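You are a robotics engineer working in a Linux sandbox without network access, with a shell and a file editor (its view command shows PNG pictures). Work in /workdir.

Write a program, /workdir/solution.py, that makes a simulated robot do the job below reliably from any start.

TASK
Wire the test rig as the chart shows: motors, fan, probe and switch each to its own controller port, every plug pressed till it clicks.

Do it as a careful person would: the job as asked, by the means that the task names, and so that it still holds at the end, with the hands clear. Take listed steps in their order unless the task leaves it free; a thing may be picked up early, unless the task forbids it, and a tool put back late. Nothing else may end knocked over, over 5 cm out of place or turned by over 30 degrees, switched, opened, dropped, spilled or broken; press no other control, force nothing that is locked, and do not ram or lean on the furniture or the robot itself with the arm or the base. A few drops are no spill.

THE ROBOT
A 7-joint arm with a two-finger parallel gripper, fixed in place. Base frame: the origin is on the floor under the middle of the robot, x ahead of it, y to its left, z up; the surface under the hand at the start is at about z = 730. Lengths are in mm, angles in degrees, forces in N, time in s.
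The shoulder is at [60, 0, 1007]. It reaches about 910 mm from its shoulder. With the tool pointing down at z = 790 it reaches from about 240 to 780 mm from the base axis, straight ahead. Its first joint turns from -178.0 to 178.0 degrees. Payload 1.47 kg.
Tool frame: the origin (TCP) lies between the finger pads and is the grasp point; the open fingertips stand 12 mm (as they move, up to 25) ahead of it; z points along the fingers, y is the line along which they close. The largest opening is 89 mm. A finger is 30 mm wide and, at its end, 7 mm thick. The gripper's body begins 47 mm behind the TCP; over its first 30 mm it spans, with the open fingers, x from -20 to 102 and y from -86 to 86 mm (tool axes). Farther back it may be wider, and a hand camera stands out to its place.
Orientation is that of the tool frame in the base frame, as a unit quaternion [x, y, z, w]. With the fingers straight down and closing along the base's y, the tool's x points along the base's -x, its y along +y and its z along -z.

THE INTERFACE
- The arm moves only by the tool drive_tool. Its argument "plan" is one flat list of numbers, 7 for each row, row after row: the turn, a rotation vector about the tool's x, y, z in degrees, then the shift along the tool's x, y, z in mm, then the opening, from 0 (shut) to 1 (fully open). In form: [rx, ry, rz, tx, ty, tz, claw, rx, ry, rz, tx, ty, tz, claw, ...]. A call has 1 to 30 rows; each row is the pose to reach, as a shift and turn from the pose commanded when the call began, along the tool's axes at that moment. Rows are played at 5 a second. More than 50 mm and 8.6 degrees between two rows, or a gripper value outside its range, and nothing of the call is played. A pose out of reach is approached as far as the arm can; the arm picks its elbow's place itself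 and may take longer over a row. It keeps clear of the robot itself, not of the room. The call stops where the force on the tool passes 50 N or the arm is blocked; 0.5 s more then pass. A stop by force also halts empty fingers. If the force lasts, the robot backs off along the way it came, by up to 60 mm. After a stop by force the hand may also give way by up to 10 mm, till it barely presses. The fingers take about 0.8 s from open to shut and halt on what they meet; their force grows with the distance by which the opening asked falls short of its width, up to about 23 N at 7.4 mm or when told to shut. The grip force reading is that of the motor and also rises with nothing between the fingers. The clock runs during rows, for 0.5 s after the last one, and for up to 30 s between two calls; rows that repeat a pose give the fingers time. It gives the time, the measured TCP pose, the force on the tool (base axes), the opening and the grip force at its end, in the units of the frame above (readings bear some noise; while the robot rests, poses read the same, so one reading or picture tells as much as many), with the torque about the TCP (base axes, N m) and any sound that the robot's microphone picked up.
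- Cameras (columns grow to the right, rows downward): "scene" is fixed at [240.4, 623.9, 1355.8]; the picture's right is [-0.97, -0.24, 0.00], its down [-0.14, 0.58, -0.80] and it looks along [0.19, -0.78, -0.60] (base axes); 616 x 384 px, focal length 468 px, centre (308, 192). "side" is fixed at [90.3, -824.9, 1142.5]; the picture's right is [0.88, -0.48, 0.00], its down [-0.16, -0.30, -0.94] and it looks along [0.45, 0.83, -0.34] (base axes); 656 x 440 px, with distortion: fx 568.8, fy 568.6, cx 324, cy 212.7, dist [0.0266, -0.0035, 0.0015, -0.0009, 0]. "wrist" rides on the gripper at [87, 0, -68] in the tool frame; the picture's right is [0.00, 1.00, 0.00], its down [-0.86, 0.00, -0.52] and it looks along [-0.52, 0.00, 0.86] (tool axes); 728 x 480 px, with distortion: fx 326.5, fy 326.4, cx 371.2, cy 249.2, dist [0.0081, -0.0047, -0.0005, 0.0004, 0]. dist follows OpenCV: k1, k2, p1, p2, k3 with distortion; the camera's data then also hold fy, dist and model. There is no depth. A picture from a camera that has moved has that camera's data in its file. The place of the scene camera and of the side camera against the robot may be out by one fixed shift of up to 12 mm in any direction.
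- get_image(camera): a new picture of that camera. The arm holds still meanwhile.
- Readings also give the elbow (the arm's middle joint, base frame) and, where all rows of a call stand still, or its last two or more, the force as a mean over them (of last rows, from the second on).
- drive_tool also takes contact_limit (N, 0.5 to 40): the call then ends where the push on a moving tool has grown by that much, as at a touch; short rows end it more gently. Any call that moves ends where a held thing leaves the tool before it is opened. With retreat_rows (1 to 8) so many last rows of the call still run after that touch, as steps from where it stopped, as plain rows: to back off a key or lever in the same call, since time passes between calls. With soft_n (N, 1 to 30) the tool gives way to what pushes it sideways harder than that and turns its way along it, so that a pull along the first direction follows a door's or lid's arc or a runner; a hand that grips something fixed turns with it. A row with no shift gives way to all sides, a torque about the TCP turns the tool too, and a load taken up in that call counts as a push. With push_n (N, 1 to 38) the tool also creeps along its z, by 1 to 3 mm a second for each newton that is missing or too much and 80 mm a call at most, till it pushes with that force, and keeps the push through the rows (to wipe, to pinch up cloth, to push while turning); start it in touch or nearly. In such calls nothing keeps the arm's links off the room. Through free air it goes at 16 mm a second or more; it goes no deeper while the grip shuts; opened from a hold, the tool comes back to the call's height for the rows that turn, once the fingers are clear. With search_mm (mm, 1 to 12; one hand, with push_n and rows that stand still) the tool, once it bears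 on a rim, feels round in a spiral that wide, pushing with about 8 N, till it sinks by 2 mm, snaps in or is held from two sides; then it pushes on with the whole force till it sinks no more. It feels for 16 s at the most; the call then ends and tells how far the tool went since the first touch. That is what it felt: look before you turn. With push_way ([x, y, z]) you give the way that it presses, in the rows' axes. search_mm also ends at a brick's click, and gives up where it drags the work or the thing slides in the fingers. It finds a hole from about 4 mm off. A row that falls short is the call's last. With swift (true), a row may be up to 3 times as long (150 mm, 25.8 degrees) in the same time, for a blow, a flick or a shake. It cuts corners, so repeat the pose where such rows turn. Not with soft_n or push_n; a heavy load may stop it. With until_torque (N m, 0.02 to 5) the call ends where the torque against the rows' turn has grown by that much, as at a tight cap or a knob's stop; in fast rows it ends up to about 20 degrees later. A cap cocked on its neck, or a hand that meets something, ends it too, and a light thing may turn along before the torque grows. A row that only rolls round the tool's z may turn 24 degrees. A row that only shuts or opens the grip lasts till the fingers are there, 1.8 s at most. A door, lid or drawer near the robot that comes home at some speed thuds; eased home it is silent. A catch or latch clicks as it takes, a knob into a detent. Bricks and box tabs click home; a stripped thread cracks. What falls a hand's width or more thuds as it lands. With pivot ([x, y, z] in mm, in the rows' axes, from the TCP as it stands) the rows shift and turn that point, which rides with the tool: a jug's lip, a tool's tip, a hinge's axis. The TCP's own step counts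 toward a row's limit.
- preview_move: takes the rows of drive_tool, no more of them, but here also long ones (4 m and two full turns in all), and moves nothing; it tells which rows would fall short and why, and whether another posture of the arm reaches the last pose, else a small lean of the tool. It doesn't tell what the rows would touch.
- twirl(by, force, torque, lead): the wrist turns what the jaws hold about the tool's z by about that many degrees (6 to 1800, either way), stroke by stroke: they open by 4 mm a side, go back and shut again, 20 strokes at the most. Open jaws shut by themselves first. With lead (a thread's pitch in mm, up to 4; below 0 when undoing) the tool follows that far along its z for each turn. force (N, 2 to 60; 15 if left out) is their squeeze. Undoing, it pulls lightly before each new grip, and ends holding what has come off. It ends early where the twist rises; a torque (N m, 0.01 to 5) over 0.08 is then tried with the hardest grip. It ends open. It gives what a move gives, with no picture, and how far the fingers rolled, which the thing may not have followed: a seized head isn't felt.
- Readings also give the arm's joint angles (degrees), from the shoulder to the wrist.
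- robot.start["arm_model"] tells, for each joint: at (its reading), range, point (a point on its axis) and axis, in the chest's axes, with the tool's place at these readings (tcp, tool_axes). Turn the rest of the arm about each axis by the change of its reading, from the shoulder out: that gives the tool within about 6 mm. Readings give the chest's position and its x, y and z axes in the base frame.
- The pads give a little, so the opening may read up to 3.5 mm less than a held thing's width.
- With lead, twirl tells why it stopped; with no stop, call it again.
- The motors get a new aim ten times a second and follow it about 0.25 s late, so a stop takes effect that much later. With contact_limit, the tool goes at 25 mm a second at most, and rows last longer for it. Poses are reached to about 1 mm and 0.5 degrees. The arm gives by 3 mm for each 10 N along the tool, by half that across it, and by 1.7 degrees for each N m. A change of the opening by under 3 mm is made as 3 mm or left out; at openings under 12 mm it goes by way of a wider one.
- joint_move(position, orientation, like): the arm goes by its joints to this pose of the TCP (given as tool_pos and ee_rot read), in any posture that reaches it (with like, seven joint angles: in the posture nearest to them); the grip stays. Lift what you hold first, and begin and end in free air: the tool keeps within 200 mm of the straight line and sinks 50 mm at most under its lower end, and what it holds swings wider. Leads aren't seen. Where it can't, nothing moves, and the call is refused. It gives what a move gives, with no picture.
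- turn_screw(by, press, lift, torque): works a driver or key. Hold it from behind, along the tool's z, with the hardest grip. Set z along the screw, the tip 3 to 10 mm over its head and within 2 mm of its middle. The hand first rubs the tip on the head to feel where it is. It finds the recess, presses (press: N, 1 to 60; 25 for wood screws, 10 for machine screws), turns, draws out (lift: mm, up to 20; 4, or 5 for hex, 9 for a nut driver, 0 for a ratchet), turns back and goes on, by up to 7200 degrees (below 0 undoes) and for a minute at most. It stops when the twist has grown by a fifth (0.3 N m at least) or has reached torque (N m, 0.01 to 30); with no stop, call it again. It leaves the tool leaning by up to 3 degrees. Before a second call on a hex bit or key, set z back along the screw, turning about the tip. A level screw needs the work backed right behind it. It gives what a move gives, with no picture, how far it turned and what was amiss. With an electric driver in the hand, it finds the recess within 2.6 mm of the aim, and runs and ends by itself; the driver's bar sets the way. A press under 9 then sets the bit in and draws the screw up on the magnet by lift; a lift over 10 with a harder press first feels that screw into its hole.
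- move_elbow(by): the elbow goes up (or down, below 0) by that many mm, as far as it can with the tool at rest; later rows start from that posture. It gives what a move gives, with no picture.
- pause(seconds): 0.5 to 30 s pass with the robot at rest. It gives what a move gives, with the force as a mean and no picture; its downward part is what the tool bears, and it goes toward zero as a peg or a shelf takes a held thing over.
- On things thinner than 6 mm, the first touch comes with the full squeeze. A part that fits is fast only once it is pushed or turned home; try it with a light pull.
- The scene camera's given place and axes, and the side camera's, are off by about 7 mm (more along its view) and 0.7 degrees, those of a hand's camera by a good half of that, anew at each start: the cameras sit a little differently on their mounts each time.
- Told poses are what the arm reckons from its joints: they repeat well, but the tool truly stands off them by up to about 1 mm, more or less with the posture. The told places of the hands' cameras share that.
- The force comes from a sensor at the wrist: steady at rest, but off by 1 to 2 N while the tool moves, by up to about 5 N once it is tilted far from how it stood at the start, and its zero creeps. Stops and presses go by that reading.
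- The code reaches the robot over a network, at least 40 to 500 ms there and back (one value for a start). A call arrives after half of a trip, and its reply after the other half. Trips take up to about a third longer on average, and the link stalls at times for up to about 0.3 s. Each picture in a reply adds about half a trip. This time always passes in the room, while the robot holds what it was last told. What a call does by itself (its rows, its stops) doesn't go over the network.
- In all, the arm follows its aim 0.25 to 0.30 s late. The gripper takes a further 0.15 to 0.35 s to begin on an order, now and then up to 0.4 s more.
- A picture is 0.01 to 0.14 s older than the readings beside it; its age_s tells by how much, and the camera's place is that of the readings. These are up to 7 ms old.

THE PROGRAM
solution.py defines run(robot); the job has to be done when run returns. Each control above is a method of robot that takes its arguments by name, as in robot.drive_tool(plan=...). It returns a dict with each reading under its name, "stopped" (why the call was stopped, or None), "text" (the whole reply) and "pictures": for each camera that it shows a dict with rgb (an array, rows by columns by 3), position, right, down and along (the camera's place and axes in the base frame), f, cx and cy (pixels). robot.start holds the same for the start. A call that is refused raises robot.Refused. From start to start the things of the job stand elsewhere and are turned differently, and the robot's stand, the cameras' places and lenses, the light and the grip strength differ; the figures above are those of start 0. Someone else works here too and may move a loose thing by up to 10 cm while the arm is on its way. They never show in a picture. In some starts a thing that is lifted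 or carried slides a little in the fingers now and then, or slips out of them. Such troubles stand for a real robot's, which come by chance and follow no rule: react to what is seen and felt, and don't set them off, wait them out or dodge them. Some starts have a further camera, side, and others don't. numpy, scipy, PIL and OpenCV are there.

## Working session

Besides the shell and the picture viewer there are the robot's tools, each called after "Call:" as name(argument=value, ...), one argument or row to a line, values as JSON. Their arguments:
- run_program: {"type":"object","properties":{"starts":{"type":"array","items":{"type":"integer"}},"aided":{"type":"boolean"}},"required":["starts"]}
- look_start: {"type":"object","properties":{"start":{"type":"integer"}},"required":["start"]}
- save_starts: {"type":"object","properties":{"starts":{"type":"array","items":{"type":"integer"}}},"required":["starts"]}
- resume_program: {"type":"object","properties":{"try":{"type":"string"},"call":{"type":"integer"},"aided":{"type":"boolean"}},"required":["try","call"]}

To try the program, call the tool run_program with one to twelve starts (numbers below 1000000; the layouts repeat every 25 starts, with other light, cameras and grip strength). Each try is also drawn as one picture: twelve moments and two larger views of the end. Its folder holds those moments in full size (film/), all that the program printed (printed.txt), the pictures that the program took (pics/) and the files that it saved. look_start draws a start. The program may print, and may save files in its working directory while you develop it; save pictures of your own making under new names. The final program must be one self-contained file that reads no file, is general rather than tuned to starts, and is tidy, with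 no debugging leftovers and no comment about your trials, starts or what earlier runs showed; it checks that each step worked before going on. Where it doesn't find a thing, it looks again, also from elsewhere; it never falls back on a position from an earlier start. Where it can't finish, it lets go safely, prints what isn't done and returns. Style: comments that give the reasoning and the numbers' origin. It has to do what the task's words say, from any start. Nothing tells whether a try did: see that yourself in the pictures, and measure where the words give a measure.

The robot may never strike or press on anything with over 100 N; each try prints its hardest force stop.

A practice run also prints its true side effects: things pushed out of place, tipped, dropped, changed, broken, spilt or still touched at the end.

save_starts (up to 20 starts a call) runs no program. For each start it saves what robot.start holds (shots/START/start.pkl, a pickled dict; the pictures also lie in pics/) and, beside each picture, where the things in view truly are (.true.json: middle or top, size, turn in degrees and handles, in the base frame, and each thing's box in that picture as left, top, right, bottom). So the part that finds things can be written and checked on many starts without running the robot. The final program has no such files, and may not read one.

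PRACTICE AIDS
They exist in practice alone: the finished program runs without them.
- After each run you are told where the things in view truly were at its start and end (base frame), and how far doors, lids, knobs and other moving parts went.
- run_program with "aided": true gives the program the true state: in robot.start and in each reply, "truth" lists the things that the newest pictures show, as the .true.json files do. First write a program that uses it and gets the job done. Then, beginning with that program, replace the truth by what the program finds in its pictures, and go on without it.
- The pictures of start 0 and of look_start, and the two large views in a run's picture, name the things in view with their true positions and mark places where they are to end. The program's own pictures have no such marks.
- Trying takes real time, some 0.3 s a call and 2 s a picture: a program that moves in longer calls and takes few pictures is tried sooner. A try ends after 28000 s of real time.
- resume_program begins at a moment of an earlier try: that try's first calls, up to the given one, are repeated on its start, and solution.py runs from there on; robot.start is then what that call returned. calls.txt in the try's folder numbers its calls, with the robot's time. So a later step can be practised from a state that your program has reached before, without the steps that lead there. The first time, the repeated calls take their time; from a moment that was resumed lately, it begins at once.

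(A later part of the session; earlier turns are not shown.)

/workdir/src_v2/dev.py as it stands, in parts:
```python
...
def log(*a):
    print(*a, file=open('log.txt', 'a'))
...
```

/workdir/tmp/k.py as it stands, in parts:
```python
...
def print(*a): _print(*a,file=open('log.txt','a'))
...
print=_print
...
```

Call:
run_program(
  starts=[13,14,15,16,17,18,19,20,21,22,23,24],
)

```text
start 13: the program ran to its end; ended at 2425 s after 999 calls; force stops 0; side effects: none; picture: runs/021_start13/film.png
truly, at the start (base frame, mm): black motor lead middle [653.0, 240.0, 732.0]; motor lead plug middle [540.0, 249.0, 735.0], turned -83.0 degrees; motor lead plug middle [545.0, 205.0, 735.0], turned -83.0 degrees; red fan lead middle [236.0, -25.0, 732.0]; fan lead plug middle [234.0, 187.0, 735.0], turned -180.0 degrees; fan lead plug middle [237.0, -236.0, 735.0], turned 0.0 degrees; black motor lead middle [284.0, 8.0, 732.0]; motor lead plug middle [292.0, 219.0, 735.0], turned 178.0 degrees; motor lead plug middle [278.0, -204.0, 735.0], turned -2.0 degrees; blue probe lead middle [336.0, -86.0, 733.0]; probe lead plug middle [364.0, 124.0, 735.0], turned 174.0 degrees; probe lead plug middle [316.0, -297.0, 735.0], turned -2.0 degrees; black motor lead middle [558.0, -348.0, 732.0]; motor lead plug middle [481.0, -265.0, 735.0], turned -126.0 degrees; motor lead plug middle [456.0, -301.0, 735.0], turned -126.0 degrees; yellow switch lead middle [332.0, -102.0, 732.0]
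truly, at the end (base frame, mm): black motor lead middle [653.0, 240.0, 732.0]; motor lead plug middle [540.0, 249.0, 735.0], turned -83.0 degrees; motor lead plug middle [545.0, 205.0, 735.0], turned -83.0 degrees; red fan lead middle [418.0, -43.0, 809.0]; fan lead plug middle [334.0, -124.0, 744.0], turned -138.0 degrees; fan lead plug middle [448.0, -31.0, 778.0], turned -90.0 degrees; black motor lead middle [506.0, 34.0, 821.0]; motor lead plug middle [448.0, 1.0, 778.0], turned -90.0 degrees; motor lead plug middle [571.0, 125.0, 800.0], turned -90.0 degrees; blue probe lead middle [503.0, -74.0, 774.0]; probe lead plug middle [571.0, -43.0, 772.0], turned -90.0 degrees; probe lead plug middle [448.0, -95.0, 778.0], turned -89.0 degrees; black motor lead middle [558.0, -348.0, 732.0]; motor lead plug middle [481.0, -265.0, 735.0], turned -126.0 degrees; motor lead plug middle [456.0, -301.0, 735.0], turned -126.0 degrees; yellow switch lead middle [507.0, -119.0, 774.0]
cooling fan: a plug could not be brought home.
gantry motor: a plug could not be brought home.
bed motor: a plug could not be brought home.
cooling fan: a plug could not be brought home.
gantry motor: a plug could not be brought home.
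bed motor: a plug could not be brought home.
Not wired: cooling fan.
Not wired: gantry motor.
Not wired: bed motor.
7 sssssss loose 4

start 14: the program ran to its end; ended at 2320 s after 946 calls; force stops 0; side effects: none; picture: runs/021_start14/film.png
truly, at the start (base frame, mm): black motor lead middle [565.0, 190.0, 732.0]; motor lead plug middle [452.0, 194.0, 735.0], turned -81.0 degrees; motor lead plug middle [459.0, 150.0, 735.0], turned -81.0 degrees; red fan lead middle [268.0, -127.0, 732.0]; fan lead plug middle [271.0, 85.0, 735.0], turned 179.0 degrees; fan lead plug middle [265.0, -338.0, 735.0], turned -1.0 degrees; black motor lead middle [289.0, -117.0, 735.0]; motor lead plug middle [375.0, 50.0, 735.0], turned 126.0 degrees; motor lead plug middle [316.0, -316.0, 735.0], turned 24.0 degrees; blue probe lead middle [401.0, -133.0, 732.0]; probe lead plug middle [415.0, 78.0, 735.0], turned 176.0 degrees; probe lead plug middle [387.0, -344.0, 735.0], turned -4.0 degrees; black motor lead middle [582.0, -348.0, 732.0]; motor lead plug middle [480.0, -297.0, 735.0], turned -105.0 degrees; motor lead plug middle [469.0, -340.0, 735.0], turned -105.0 degrees; yellow switch lead middle [311.0, -70.0, 735.0]
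truly, at the end (base frame, mm): black motor lead middle [565.0, 190.0, 732.0]; motor lead plug middle [452.0, 194.0, 735.0], turned -81.0 degrees; motor lead plug middle [459.0, 150.0, 735.0], turned -81.0 degrees; red fan lead middle [429.0, 5.0, 772.0]; fan lead plug middle [254.0, 66.0, 735.0], turned -116.0 degrees; fan lead plug middle [498.0, -81.0, 778.0], turned -90.0 degrees; black motor lead middle [318.0, -177.0, 732.0]; motor lead plug middle [370.0, 26.0, 735.0], turned 163.0 degrees; motor lead plug middle [286.0, -386.0, 735.0], turned -2.0 degrees; blue probe lead middle [555.0, -144.0, 778.0]; probe lead plug middle [620.0, -93.0, 771.0], turned -90.0 degrees; probe lead plug middle [498.0, -145.0, 778.0], turned -90.0 degrees; black motor lead middle [582.0, -348.0, 732.0]; motor lead plug middle [480.0, -297.0, 735.0], turned -105.0 degrees; motor lead plug middle [469.0, -340.0, 735.0], turned -105.0 degrees; yellow switch lead middle [418.0, -6.0, 764.0]
end switch: a plug could not be brought home.
cooling fan: a plug could not be brought home.
extruder motor: a plug could not be brought home.
gantry motor: a plug could not be brought home.
bed motor: a plug could not be brought home.
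end switch: a plug could not be brought home.
cooling fan: a plug could not be brought home.
extruder motor: a plug could not be brought home.
gantry motor: a plug could not be brought home.
bed motor: a plug could not be brought home.
Not wired: end switch.
Not wired: cooling fan.
Not wired: extruder motor.
Not wired: gantry motor.
Not wired: bed motor.
4 ssss loose 7

start 15: the program ran to its end; ended at 2332 s after 1206 calls; force stops 0; side effects: none; picture: runs/021_start15/film.png
truly, at the start (base frame, mm): black motor lead middle [681.0, 308.0, 732.0]; motor lead plug middle [589.0, 345.0, 735.0], turned -122.0 degrees; motor lead plug middle [566.0, 307.0, 735.0], turned -122.0 degrees; red fan lead middle [332.0, 136.0, 732.0]; fan lead plug middle [338.0, 346.0, 735.0], turned 180.0 degrees; fan lead plug middle [319.0, -73.0, 735.0], turned -5.0 degrees; black motor lead middle [354.0, 45.0, 733.0]; motor lead plug middle [371.0, 255.0, 735.0], turned 176.0 degrees; motor lead plug middle [333.0, -164.0, 735.0], turned -5.0 degrees; blue probe lead middle [452.0, 11.0, 732.0]; probe lead plug middle [471.0, 221.0, 735.0], turned 176.0 degrees; probe lead plug middle [424.0, -198.0, 735.0], turned -3.0 degrees; black motor lead middle [612.0, -201.0, 732.0]; motor lead plug middle [514.0, -144.0, 735.0], turned -108.0 degrees; motor lead plug middle [500.0, -186.0, 735.0], turned -108.0 degrees; yellow switch lead middle [435.0, -37.0, 733.0]
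truly, at the end (base frame, mm): black motor lead middle [575.0, 344.0, 732.0]; motor lead plug middle [464.0, 332.0, 735.0], turned -101.0 degrees; motor lead plug middle [503.0, 264.0, 735.0], turned -87.0 degrees; red fan lead middle [630.0, 166.0, 786.0]; fan lead plug middle [548.0, 69.0, 778.0], turned -90.0 degrees; fan lead plug middle [670.0, 169.0, 772.0], turned -90.0 degrees; black motor lead middle [667.0, 130.0, 831.0]; motor lead plug middle [670.0, 225.0, 800.0], turned -90.0 degrees; motor lead plug middle [548.0, 101.0, 777.0], turned -90.0 degrees; blue probe lead middle [624.0, -51.0, 791.0]; probe lead plug middle [679.0, -190.0, 738.0], turned 76.0 degrees; probe lead plug middle [548.0, 5.0, 778.0], turned -89.0 degrees; black motor lead middle [594.0, 25.0, 818.0]; motor lead plug middle [670.0, 1.0, 799.0], turned 90.0 degrees; motor lead plug middle [548.0, 132.0, 778.0], turned -91.0 degrees; yellow switch lead middle [596.0, -16.0, 804.0]
height probe: a plug could not be brought home.
bed motor: a plug could not be brought home.
height probe: a plug could not be brought home.
bed motor: a plug could not be brought home.
Not wired: height probe.
Not wired: bed motor.
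9 sssssssss loose 2

start 16: the program ran to its end; ended at 2373 s after 1232 calls; force stops 0; side effects: none; picture: runs/021_start16/film.png
truly, at the start (base frame, mm): black motor lead middle [627.0, 244.0, 732.0]; motor lead plug middle [530.0, 280.0, 735.0], turned -118.0 degrees; motor lead plug middle [510.0, 241.0, 735.0], turned -118.0 degrees; red fan lead middle [241.0, -39.0, 732.0]; fan lead plug middle [221.0, 171.0, 735.0], turned -175.0 degrees; fan lead plug middle [261.0, -250.0, 735.0], turned 5.0 degrees; black motor lead middle [304.0, 92.0, 733.0]; motor lead plug middle [249.0, 295.0, 735.0], turned -167.0 degrees; motor lead plug middle [374.0, -107.0, 735.0], turned 22.0 degrees; blue probe lead middle [335.0, -21.0, 733.0]; probe lead plug middle [363.0, 188.0, 735.0], turned 172.0 degrees; probe lead plug middle [301.0, -229.0, 735.0], turned -9.0 degrees; black motor lead middle [596.0, -194.0, 738.0]; motor lead plug middle [497.0, -177.0, 735.0], turned -58.0 degrees; motor lead plug middle [520.0, -215.0, 735.0], turned -58.0 degrees; yellow switch lead middle [316.0, -39.0, 733.0]
truly, at the end (base frame, mm): black motor lead middle [627.0, 244.0, 732.0]; motor lead plug middle [530.0, 280.0, 735.0], turned -118.0 degrees; motor lead plug middle [510.0, 241.0, 735.0], turned -118.0 degrees; red fan lead middle [389.0, 117.0, 767.0]; fan lead plug middle [209.0, 146.0, 735.0], turned -87.0 degrees; fan lead plug middle [448.0, 19.0, 778.0], turned -90.0 degrees; black motor lead middle [346.0, -157.0, 735.0]; motor lead plug middle [356.0, -342.0, 738.0], turned -168.0 degrees; motor lead plug middle [377.0, 34.0, 739.0], turned 19.0 degrees; blue probe lead middle [548.0, -7.0, 779.0]; probe lead plug middle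 [570.0, 7.0, 772.0], turned -90.0 degrees; probe lead plug middle [449.0, -45.0, 778.0], turned -90.0 degrees; black motor lead middle [322.0, 87.0, 757.0]; motor lead plug middle [278.0, 237.0, 736.0], turned -21.0 degrees; motor lead plug middle [448.0, 51.0, 778.0], turned -90.0 degrees; yellow switch lead middle [507.0, -44.0, 786.0]
cooling fan: a plug could not be brought home.
extruder motor: a plug could not be brought home.
cooling fan: a plug could not be brought home.
extruder motor: a plug could not be brought home.
Not wired: cooling fan.
Not wired: extruder motor.
Not wired: gantry motor.
Not wired: bed motor.
6 ssssss loose 6

start 17: the program ran to its end; ended at 2350 s after 1088 calls; force stops 0; side effects: none; picture: runs/021_start17/film.png
truly, at the start (base frame, mm): black motor lead middle [553.0, 275.0, 732.0]; motor lead plug middle [445.0, 309.0, 735.0], turned -96.0 degrees; motor lead plug middle [440.0, 265.0, 735.0], turned -96.0 degrees; red fan lead middle [250.0, -58.0, 732.0]; fan lead plug middle [189.0, 145.0, 735.0], turned -158.0 degrees; fan lead plug middle [288.0, -266.0, 735.0], turned 10.0 degrees; black motor lead middle [259.0, 61.0, 732.0]; motor lead plug middle [228.0, 271.0, 735.0], turned -171.0 degrees; motor lead plug middle [293.0, -147.0, 735.0], turned 10.0 degrees; blue probe lead middle [358.0, 11.0, 733.0]; probe lead plug middle [349.0, 222.0, 735.0], turned -170.0 degrees; probe lead plug middle [358.0, -201.0, 735.0], turned 0.0 degrees; black motor lead middle [632.0, -222.0, 732.0]; motor lead plug middle [526.0, -184.0, 735.0], turned -99.0 degrees; motor lead plug middle [519.0, -227.0, 735.0], turned -99.0 degrees; yellow switch lead middle [345.0, 59.0, 732.0]
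truly, at the end (base frame, mm): black motor lead middle [553.0, 275.0, 732.0]; motor lead plug middle [445.0, 309.0, 735.0], turned -96.0 degrees; motor lead plug middle [440.0, 265.0, 735.0], turned -96.0 degrees; red fan lead middle [576.0, 80.0, 783.0]; fan lead plug middle [571.0, 120.0, 772.0], turned -91.0 degrees; fan lead plug middle [456.0, -4.0, 780.0], turned -165.0 degrees; black motor lead middle [447.0, 3.0, 777.0]; motor lead plug middle [526.0, 101.0, 756.0], turned -114.0 degrees; motor lead plug middle [273.0, 13.0, 736.0], turned -121.0 degrees; blue probe lead middle [546.0, -55.0, 858.0]; probe lead plug middle [448.0, -45.0, 778.0], turned -91.0 degrees; probe lead plug middle [570.0, 7.0, 771.0], turned 90.0 degrees; black motor lead middle [632.0, -222.0, 732.0]; motor lead plug middle [526.0, -184.0, 735.0], turned -99.0 degrees; motor lead plug middle [519.0, -227.0, 735.0], turned -99.0 degrees; yellow switch lead middle [567.0, -50.0, 840.0]
cooling fan: a plug could not be brought home.
extruder motor: a plug could not be brought home.
gantry motor: a plug could not be brought home.
bed motor: a plug could not be brought home.
extruder motor: a plug could not be brought home.
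gantry motor: a plug could not be brought home.
bed motor: a plug could not be brought home.
Not wired: cooling fan.
Not wired: extruder motor.
Not wired: gantry motor.
Not wired: bed motor.
5 ssssssppps loose 6

start 18: the program ran to its end; ended at 1775 s after 1032 calls; force stops 0; side effects: none; picture: runs/021_start18/film.png
truly, at the start (base frame, mm): black motor lead middle [736.0, 265.0, 732.0]; motor lead plug middle [626.0, 295.0, 735.0], turned -94.0 degrees; motor lead plug middle [623.0, 251.0, 735.0], turned -94.0 degrees; red fan lead middle [393.0, 6.0, 732.0]; fan lead plug middle [388.0, 218.0, 735.0], turned -179.0 degrees; fan lead plug middle [398.0, -205.0, 735.0], turned 1.0 degrees; black motor lead middle [437.0, -37.0, 732.0]; motor lead plug middle [410.0, 172.0, 735.0], turned -173.0 degrees; motor lead plug middle [464.0, -247.0, 735.0], turned 7.0 degrees; blue probe lead middle [507.0, -43.0, 732.0]; probe lead plug middle [505.0, 169.0, 735.0], turned -179.0 degrees; probe lead plug middle [510.0, -254.0, 735.0], turned 1.0 degrees; black motor lead middle [760.0, -261.0, 732.0]; motor lead plug middle [654.0, -220.0, 735.0], turned -100.0 degrees; motor lead plug middle [647.0, -263.0, 735.0], turned -100.0 degrees; yellow switch lead middle [450.0, 66.0, 732.0]
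truly, at the end (base frame, mm): black motor lead middle [649.0, 57.0, 821.0]; motor lead plug middle [598.0, 115.0, 778.0], turned -89.0 degrees; motor lead plug middle [720.0, 63.0, 799.0], turned 90.0 degrees; red fan lead middle [718.0, 38.0, 814.0]; fan lead plug middle [720.0, 119.0, 772.0], turned -90.0 degrees; fan lead plug middle [598.0, 19.0, 779.0], turned -90.0 degrees; black motor lead middle [712.0, 77.0, 836.0]; motor lead plug middle [720.0, 175.0, 799.0], turned -90.0 degrees; motor lead plug middle [598.0, 51.0, 778.0], turned -90.0 degrees; blue probe lead middle [646.0, -29.0, 775.0]; probe lead plug middle [719.0, 8.0, 772.0], turned -90.0 degrees; probe lead plug middle [598.0, -45.0, 778.0], turned -89.0 degrees; black motor lead middle [620.0, -25.0, 838.0]; motor lead plug middle [720.0, -49.0, 800.0], turned 90.0 degrees; motor lead plug middle [598.0, 83.0, 777.0], turned -91.0 degrees; yellow switch lead middle [646.0, -71.0, 776.0]
12 ssssssssssss loose 0

start 19: the program ran to its end; ended at 2369 s after 1072 calls; force stops 0; side effects: none; picture: runs/021_start19/film.png
truly, at the start (base frame, mm): black motor lead middle [607.0, 162.0, 732.0]; motor lead plug middle [496.0, 187.0, 735.0], turned -91.0 degrees; motor lead plug middle [495.0, 143.0, 735.0], turned -91.0 degrees; red fan lead middle [274.0, -66.0, 732.0]; fan lead plug middle [267.0, 146.0, 735.0], turned -178.0 degrees; fan lead plug middle [281.0, -277.0, 735.0], turned 2.0 degrees; black motor lead middle [299.0, -123.0, 732.0]; motor lead plug middle [300.0, 88.0, 735.0], turned 180.0 degrees; motor lead plug middle [298.0, -335.0, 735.0], turned 0.0 degrees; blue probe lead middle [403.0, -108.0, 735.0]; probe lead plug middle [476.0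, 83.0, 747.0], turned 148.0 degrees; probe lead plug middle [389.0, -317.0, 735.0], turned 6.0 degrees; black motor lead middle [590.0, -341.0, 732.0]; motor lead plug middle [483.0, -305.0, 735.0], turned -97.0 degrees; motor lead plug middle [478.0, -349.0, 735.0], turned -97.0 degrees; yellow switch lead middle [397.0, 8.0, 733.0]
truly, at the end (base frame, mm): black motor lead middle [607.0, 162.0, 732.0]; motor lead plug middle [496.0, 187.0, 735.0], turned -91.0 degrees; motor lead plug middle [495.0, 143.0, 735.0], turned -91.0 degrees; red fan lead middle [601.0, -15.0, 807.0]; fan lead plug middle [600.0, 94.0, 757.0], turned 40.0 degrees; fan lead plug middle [498.0, -81.0, 779.0], turned -90.0 degrees; black motor lead middle [615.0, -18.0, 839.0]; motor lead plug middle [620.0, 75.0, 799.0], turned -90.0 degrees; motor lead plug middle [498.0, -49.0, 778.0], turned -90.0 degrees; blue probe lead middle [540.0, -93.0, 779.0]; probe lead plug middle [497.0, -143.0, 780.0], turned -90.0 degrees; probe lead plug middle [620.0, -93.0, 771.0], turned 90.0 degrees; black motor lead middle [590.0, -341.0, 732.0]; motor lead plug middle [483.0, -305.0, 735.0], turned -97.0 degrees; motor lead plug middle [478.0, -349.0, 735.0], turned -97.0 degrees; yellow switch lead middle [461.0, -93.0, 766.0]
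end switch: a plug could not be brought home.
cooling fan: a plug could not be brought home.
gantry motor: a plug could not be brought home.
bed motor: a plug could not be brought home.
end switch: a plug could not be brought home.
cooling fan: a plug could not be brought home.
gantry motor: a plug could not be brought home.
bed motor: a plug could not be brought home.
Not wired: end switch.
Not wired: cooling fan.
Not wired: gantry motor.
Not wired: bed motor.
6 ssssss loose 5

start 20: the program ran to its end; ended at 2363 s after 1110 calls; force stops 0; side effects: none; picture: runs/021_start20/film.png
truly, at the start (base frame, mm): black motor lead middle [597.0, 275.0, 732.0]; motor lead plug middle [485.0, 290.0, 735.0], turned -86.0 degrees; motor lead plug middle [487.0, 246.0, 735.0], turned -86.0 degrees; red fan lead middle [237.0, 43.0, 732.0]; fan lead plug middle [226.0, 255.0, 735.0], turned -177.0 degrees; fan lead plug middle [248.0, -168.0, 735.0], turned 3.0 degrees; black motor lead middle [289.0, -3.0, 732.0]; motor lead plug middle [285.0, 208.0, 735.0], turned -179.0 degrees; motor lead plug middle [293.0, -215.0, 735.0], turned 1.0 degrees; blue probe lead middle [372.0, 7.0, 732.0]; probe lead plug middle [356.0, 217.0, 735.0], turned -176.0 degrees; probe lead plug middle [388.0, -204.0, 735.0], turned 4.0 degrees; black motor lead middle [580.0, -230.0, 732.0]; motor lead plug middle [470.0, -205.0, 735.0], turned -92.0 degrees; motor lead plug middle [469.0, -249.0, 735.0], turned -92.0 degrees; yellow switch lead middle [311.0, 53.0, 732.0]
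truly, at the end (base frame, mm): black motor lead middle [597.0, 275.0, 732.0]; motor lead plug middle [485.0, 290.0, 735.0], turned -86.0 degrees; motor lead plug middle [487.0, 246.0, 735.0], turned -86.0 degrees; red fan lead middle [403.0, -62.0, 778.0]; fan lead plug middle [447.0, 19.0, 778.0], turned -90.0 degrees; fan lead plug middle [346.0, 30.0, 735.0], turned -178.0 degrees; black motor lead middle [283.0, -18.0, 737.0]; motor lead plug middle [260.0, 123.0, 738.0], turned -15.0 degrees; motor lead plug middle [317.0, 45.0, 739.0], turned -157.0 degrees; blue probe lead middle [544.0, -56.0, 858.0]; probe lead plug middle [448.0, -45.0, 778.0], turned -90.0 degrees; probe lead plug middle [570.0, 7.0, 772.0], turned 90.0 degrees; black motor lead middle [580.0, -230.0, 732.0]; motor lead plug middle [470.0, -205.0, 735.0], turned -91.0 degrees; motor lead plug middle [469.0, -249.0, 735.0], turned -92.0 degrees; yellow switch lead middle [557.0, -55.0, 858.0]
cooling fan: a plug could not be brought home.
extruder motor: a plug could not be brought home.
gantry motor: a plug could not be brought home.
bed motor: a plug could not be brought home.
cooling fan: a plug could not be brought home.
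extruder motor: a plug could not be brought home.
gantry motor: a plug could not be brought home.
bed motor: a plug could not be brought home.
Not wired: cooling fan.
Not wired: extruder motor.
Not wired: gantry motor.
Not wired: bed motor.
5 sssss loose 7

start 21: the program ran to its end; ended at 2343 s after 1154 calls; force stops 1, the hardest at 50 N; side effects: none; picture: runs/021_start21/film.png
truly, at the start (base frame, mm): black motor lead middle [726.0, 327.0, 732.0]; motor lead plug middle [615.0, 348.0, 735.0], turned -90.0 degrees; motor lead plug middle [615.0, 304.0, 735.0], turned -90.0 degrees; red fan lead middle [276.0, 68.0, 732.0]; fan lead plug middle [282.0, 279.0, 735.0], turned 178.0 degrees; fan lead plug middle [270.0, -144.0, 735.0], turned -2.0 degrees; black motor lead middle [335.0, 44.0, 732.0]; motor lead plug middle [319.0, 255.0, 735.0], turned -174.0 degrees; motor lead plug middle [339.0, -167.0, 735.0], turned 0.0 degrees; blue probe lead middle [417.0, 40.0, 732.0]; probe lead plug middle [398.0, 251.0, 735.0], turned -175.0 degrees; probe lead plug middle [436.0, -170.0, 735.0], turned 5.0 degrees; black motor lead middle [723.0, -126.0, 732.0]; motor lead plug middle [611.0, -111.0, 735.0], turned -86.0 degrees; motor lead plug middle [614.0, -155.0, 735.0], turned -86.0 degrees; yellow switch lead middle [370.0, 144.0, 732.0]
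truly, at the end (base frame, mm): black motor lead middle [469.0, 369.0, 732.0]; motor lead plug middle [293.0, 334.0, 735.0], turned -83.0 degrees; motor lead plug middle [552.0, 272.0, 735.0], turned -31.0 degrees; red fan lead middle [485.0, 83.0, 794.0]; fan lead plug middle [498.0, 69.0, 778.0], turned -90.0 degrees; fan lead plug middle [368.0, -5.0, 738.0], turned -116.0 degrees; black motor lead middle [546.0, 180.0, 787.0]; motor lead plug middle [620.0, 225.0, 800.0], turned -90.0 degrees; motor lead plug middle [498.0, 101.0, 778.0], turned -89.0 degrees; blue probe lead middle [568.0, 10.0, 788.0]; probe lead plug middle [620.0, 57.0, 771.0], turned -90.0 degrees; probe lead plug middle [498.0, 5.0, 778.0], turned -89.0 degrees; black motor lead middle [541.0, 19.0, 805.0]; motor lead plug middle [620.0, 1.0, 800.0], turned 90.0 degrees; motor lead plug middle [498.0, 133.0, 778.0], turned -91.0 degrees; yellow switch lead middle [552.0, -20.0, 774.0]
cooling fan: a plug could not be brought home.
bed motor: a plug could not be brought home.
cooling fan: a plug could not be brought home.
bed motor: a plug could not be brought home.
Not wired: cooling fan.
Not wired: bed motor.
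9 sssssssss loose 2

start 22: the program ran to its end; ended at 2334 s after 1306 calls; force stops 0; side effects: none; picture: runs/021_start22/film.png
truly, at the start (base frame, mm): black motor lead middle [686.0, 284.0, 732.0]; motor lead plug middle [575.0, 309.0, 735.0], turned -92.0 degrees; motor lead plug middle [574.0, 265.0, 735.0], turned -92.0 degrees; red fan lead middle [392.0, 75.0, 732.0]; fan lead plug middle [395.0, 287.0, 735.0], turned 179.0 degrees; fan lead plug middle [390.0, -136.0, 735.0], turned -1.0 degrees; black motor lead middle [491.0, -81.0, 732.0]; motor lead plug middle [425.0, 119.0, 735.0], turned -163.0 degrees; motor lead plug middle [542.0, -283.0, 735.0], turned 6.0 degrees; blue probe lead middle [516.0, -36.0, 733.0]; probe lead plug middle [516.0, 175.0, 735.0], turned -175.0 degrees; probe lead plug middle [487.0, -243.0, 735.0], turned -11.0 degrees; black motor lead middle [791.0, -205.0, 732.0]; motor lead plug middle [701.0, -173.0, 735.0], turned -86.0 degrees; motor lead plug middle [704.0, -217.0, 735.0], turned -86.0 degrees; yellow switch lead middle [457.0, 88.0, 733.0]
truly, at the end (base frame, mm): black motor lead middle [686.0, 284.0, 732.0]; motor lead plug middle [575.0, 309.0, 735.0], turned -92.0 degrees; motor lead plug middle [574.0, 265.0, 735.0], turned -92.0 degrees; red fan lead middle [714.0, 36.0, 828.0]; fan lead plug middle [720.0, 119.0, 772.0], turned -90.0 degrees; fan lead plug middle [598.0, 19.0, 778.0], turned -90.0 degrees; black motor lead middle [676.0, 156.0, 797.0]; motor lead plug middle [598.0, 51.0, 777.0], turned -90.0 degrees; motor lead plug middle [720.0, 175.0, 799.0], turned -90.0 degrees; blue probe lead middle [630.0, -29.0, 782.0]; probe lead plug middle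 [720.0, 7.0, 771.0], turned -91.0 degrees; probe lead plug middle [597.0, -45.0, 778.0], turned -91.0 degrees; black motor lead middle [564.0, -48.0, 754.0]; motor lead plug middle [657.0, -148.0, 735.0], turned 70.0 degrees; motor lead plug middle [598.0, 83.0, 777.0], turned -90.0 degrees; yellow switch lead middle [479.0, 193.0, 736.0]
gantry motor: a plug could not be brought home.
gantry motor: a plug could not be brought home.
end switch: a plug could not be brought home.
Not wired: end switch.
Not wired: gantry motor.
Not wired: bed motor.
7 ssssssssspp loose 5

start 23: the program ran to its end; ended at 2362 s after 1126 calls; force stops 0; side effects: none; picture: runs/021_start23/film.png
truly, at the start (base frame, mm): black motor lead middle [575.0, 235.0, 732.0]; motor lead plug middle [463.0, 256.0, 735.0], turned -90.0 degrees; motor lead plug middle [464.0, 212.0, 735.0], turned -90.0 degrees; red fan lead middle [254.0, 25.0, 732.0]; fan lead plug middle [270.0, 236.0, 735.0], turned 176.0 degrees; fan lead plug middle [239.0, -187.0, 735.0], turned -4.0 degrees; black motor lead middle [274.0, -124.0, 732.0]; motor lead plug middle [281.0, 87.0, 735.0], turned 176.0 degrees; motor lead plug middle [279.0, -335.0, 735.0], turned 4.0 degrees; blue probe lead middle [365.0, -64.0, 732.0]; probe lead plug middle [369.0, 147.0, 735.0], turned 179.0 degrees; probe lead plug middle [360.0, -276.0, 735.0], turned -1.0 degrees; black motor lead middle [566.0, -257.0, 732.0]; motor lead plug middle [454.0, -269.0, 735.0], turned -73.0 degrees; motor lead plug middle [467.0, -311.0, 735.0], turned -73.0 degrees; yellow switch lead middle [275.0, -32.0, 735.0]
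truly, at the end (base frame, mm): black motor lead middle [575.0, 235.0, 732.0]; motor lead plug middle [463.0, 256.0, 735.0], turned -90.0 degrees; motor lead plug middle [464.0, 212.0, 735.0], turned -90.0 degrees; red fan lead middle [420.0, -111.0, 771.0]; fan lead plug middle [448.0, -31.0, 778.0], turned -91.0 degrees; fan lead plug middle [322.0, -30.0, 735.0], turned -158.0 degrees; black motor lead middle [485.0, 40.0, 801.0]; motor lead plug middle [570.0, 125.0, 799.0], turned -90.0 degrees; motor lead plug middle [448.0, 1.0, 778.0], turned -90.0 degrees; blue probe lead middle [503.0, -70.0, 775.0]; probe lead plug middle [570.0, -43.0, 772.0], turned -90.0 degrees; probe lead plug middle [448.0, -95.0, 778.0], turned -89.0 degrees; black motor lead middle [412.0, -53.0, 791.0]; motor lead plug middle [274.0, -143.0, 740.0], turned -68.0 degrees; motor lead plug middle [448.0, 33.0, 777.0], turned 90.0 degrees; yellow switch lead middle [519.0, -160.0, 786.0]
cooling fan: a plug could not be brought home.
gantry motor: a plug could not be brought home.
cooling fan: a plug could not be brought home.
gantry motor: a plug could not be brought home.
Not wired: cooling fan.
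Not wired: gantry motor.
Not wired: bed motor.
8 ssssssss loose 4

start 24: the program ran to its end; ended at 2384 s after 1319 calls; force stops 1, the hardest at 50 N; side effects: lead bed a is still touched; picture: runs/021_start24/film.png
truly, at the start (base frame, mm): black motor lead middle [588.0, 247.0, 732.0]; motor lead plug middle [480.0, 281.0, 735.0], turned -96.0 degrees; motor lead plug middle [475.0, 237.0, 735.0], turned -96.0 degrees; red fan lead middle [238.0, -26.0, 732.0]; fan lead plug middle [216.0, 184.0, 735.0], turned -174.0 degrees; fan lead plug middle [260.0, -236.0, 735.0], turned 6.0 degrees; black motor lead middle [295.0, -64.0, 732.0]; motor lead plug middle [256.0, 144.0, 735.0], turned -170.0 degrees; motor lead plug middle [333.0, -272.0, 735.0], turned 10.0 degrees; blue probe lead middle [373.0, -47.0, 732.0]; probe lead plug middle [359.0, 164.0, 735.0], turned -176.0 degrees; probe lead plug middle [387.0, -258.0, 735.0], turned 4.0 degrees; black motor lead middle [595.0, -182.0, 732.0]; motor lead plug middle [480.0, -186.0, 735.0], turned -71.0 degrees; motor lead plug middle [494.0, -227.0, 735.0], turned -71.0 degrees; yellow switch lead middle [321.0, -2.0, 733.0]
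truly, at the end (base frame, mm): black motor lead middle [588.0, 247.0, 732.0]; motor lead plug middle [480.0, 281.0, 735.0], turned -96.0 degrees; motor lead plug middle [475.0, 237.0, 735.0], turned -96.0 degrees; red fan lead middle [385.0, 18.0, 761.0]; fan lead plug middle [245.0, -5.0, 739.0], turned 79.0 degrees; fan lead plug middle [448.0, 18.0, 778.0], turned 90.0 degrees; black motor lead middle [310.0, 15.0, 738.0]; motor lead plug middle [170.0, 71.0, 695.0], turned -9.0 degrees; motor lead plug middle [361.0, 102.0, 741.0], turned 88.0 degrees; blue probe lead middle [541.0, 28.0, 791.0]; probe lead plug middle [448.0, -45.0, 778.0], turned -90.0 degrees; probe lead plug middle [570.0, 7.0, 771.0], turned -90.0 degrees; black motor lead middle [595.0, -182.0, 732.0]; motor lead plug middle [480.0, -186.0, 735.0], turned -71.0 degrees; motor lead plug middle [494.0, -227.0, 735.0], turned -71.0 degrees; yellow switch lead middle [340.0, 81.0, 738.0]
end switch: a plug could not be brought home.
cooling fan: a plug could not be brought home.
extruder motor: a plug could not be brought home.
gantry motor: a plug could not be brought home.
bed motor: a plug could not be brought home.
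cooling fan: a plug could not be brought home.
end switch: a plug could not be brought home.
extruder motor: a plug could not be brought home.
gantry motor: a plug could not be brought home.
bed motor: a plug could not be brought home.
Not wired: end switch.
Not wired: cooling fan.
Not wired: extruder motor.
Not wired: gantry motor.
Not wired: bed motor.
3 sss loose 8
```

```bash
cd /workdir; cat runs/021_start*/log.txt | grep "^TROUBLE" | sed -E 's/(black|red|blue|yellow) //' | sort | uniq -c | sort -rn; for k in LAY PICK SEATED DRAW HOOKED WIPE "SEEN 0" "SEEN [1-9]" refused; do echo $k $(cat runs/021_start*/log.txt | grep -cE "^ *$k"); done; cat runs/021_start*/log.txt | grep "insertion" | sort | uniq -c | sort -rn
```

```text
    126 TROUBLE found no way to lay the plug out
     25 TROUBLE a plug was not seen
     14 TROUBLE the plug does not show from near
      7 TROUBLE the plug did not go in
      3 TROUBLE the fingers missed the plug
      2 TROUBLE the plug is no longer where it was
      2 TROUBLE the plug cannot reach its socket in this grip
      2 TROUBLE the fingers did not shut on the plug's sides
      2 TROUBLE something lies under the fingers beside the plug
      2 TROUBLE a lead has snagged
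      1 TROUBLE the plug slipped from the fingers
      1 TROUBLE the plug does not show between the fingers
      1 TROUBLE the arm met something on its way
      1 TROUBLE got no good grip on the plug
LAY 94
PICK 101
SEATED 85
DRAW 0
HOOKED 1
WIPE 2
SEEN 0 139
SEEN [1-9] 129
refused 23
     70   insertion True (0, 0) 1
      9   insertion True (-1.5, 0) 1
      4   insertion True (-3, 0) 1
      2   insertion True (1.5, 0) 1
      2   insertion False (-1.5, 0) 1
      1   insertion False (3, 0) 3
      1   insertion False (0, 0) 0
      1   insertion False (0, -1.3) 3
```

```bash
cd /workdir; cat > ev.py <<'E'
import sys,re
run,s=sys.argv[1:3]; lo,hi=(map(int,sys.argv[3:5]) if len(sys.argv)>3 else (0,9999))
t=pic=0
for l in open(f'runs/{int(run):03d}_start{s}/log.txt'):
    l=l.rstrip()
    m=re.match(r'   t(\d+) ',l)
    if m:
        t=int(m[1])
        if "pop" in l and lo<=t<=hi: print(t,'POP')
        continue
    if l.startswith('PIC'): pic=int(l[4:]); continue
    if not lo<=t<=hi: continue
    l=re.sub(r'<(\w\w\w)\w* \[.*?\] (.*?)>',r'\1 \2',l); l=re.sub(r'(\d)\.\d* ',r'\1 ',l) if l.startswith(('LAY','PICK','DRAW')) else l
    l=re.sub(r'\.\d*\]',']',l); l=re.sub(r' +',' ',l).replace('[ ','[')
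    if re.match(r' ?(WIRE|LAY|PICK|SEATED|TROUBLE|DRAW|HOOKED|WIPE|SEEN|pinched|pulled|insertion False)',l): print(t,'p%d'%pic,l[:120].replace('TROUBLE','!!').replace(' plug','').replace('the ',''))
E
python ev.py 21 13 | head -70
```

```text
46 p11 SEEN 0 aaaaaaddlluu 0
46 p11 WIRE height probe 46Traceback (most recent call last):
  File "/workdir/ev.py", line 11, in <module>
    if l.startswith('PIC'): pic=int(l[4:]); continue
                                ~~~^^^^^^^
ValueError: invalid literal for int() with base 10: ' <blue [ 317.2 -296.7  734.6] y-92 d0 r-0 s0.98> [-131.8 -281.3    4.6] (0, -80, 40)'
```

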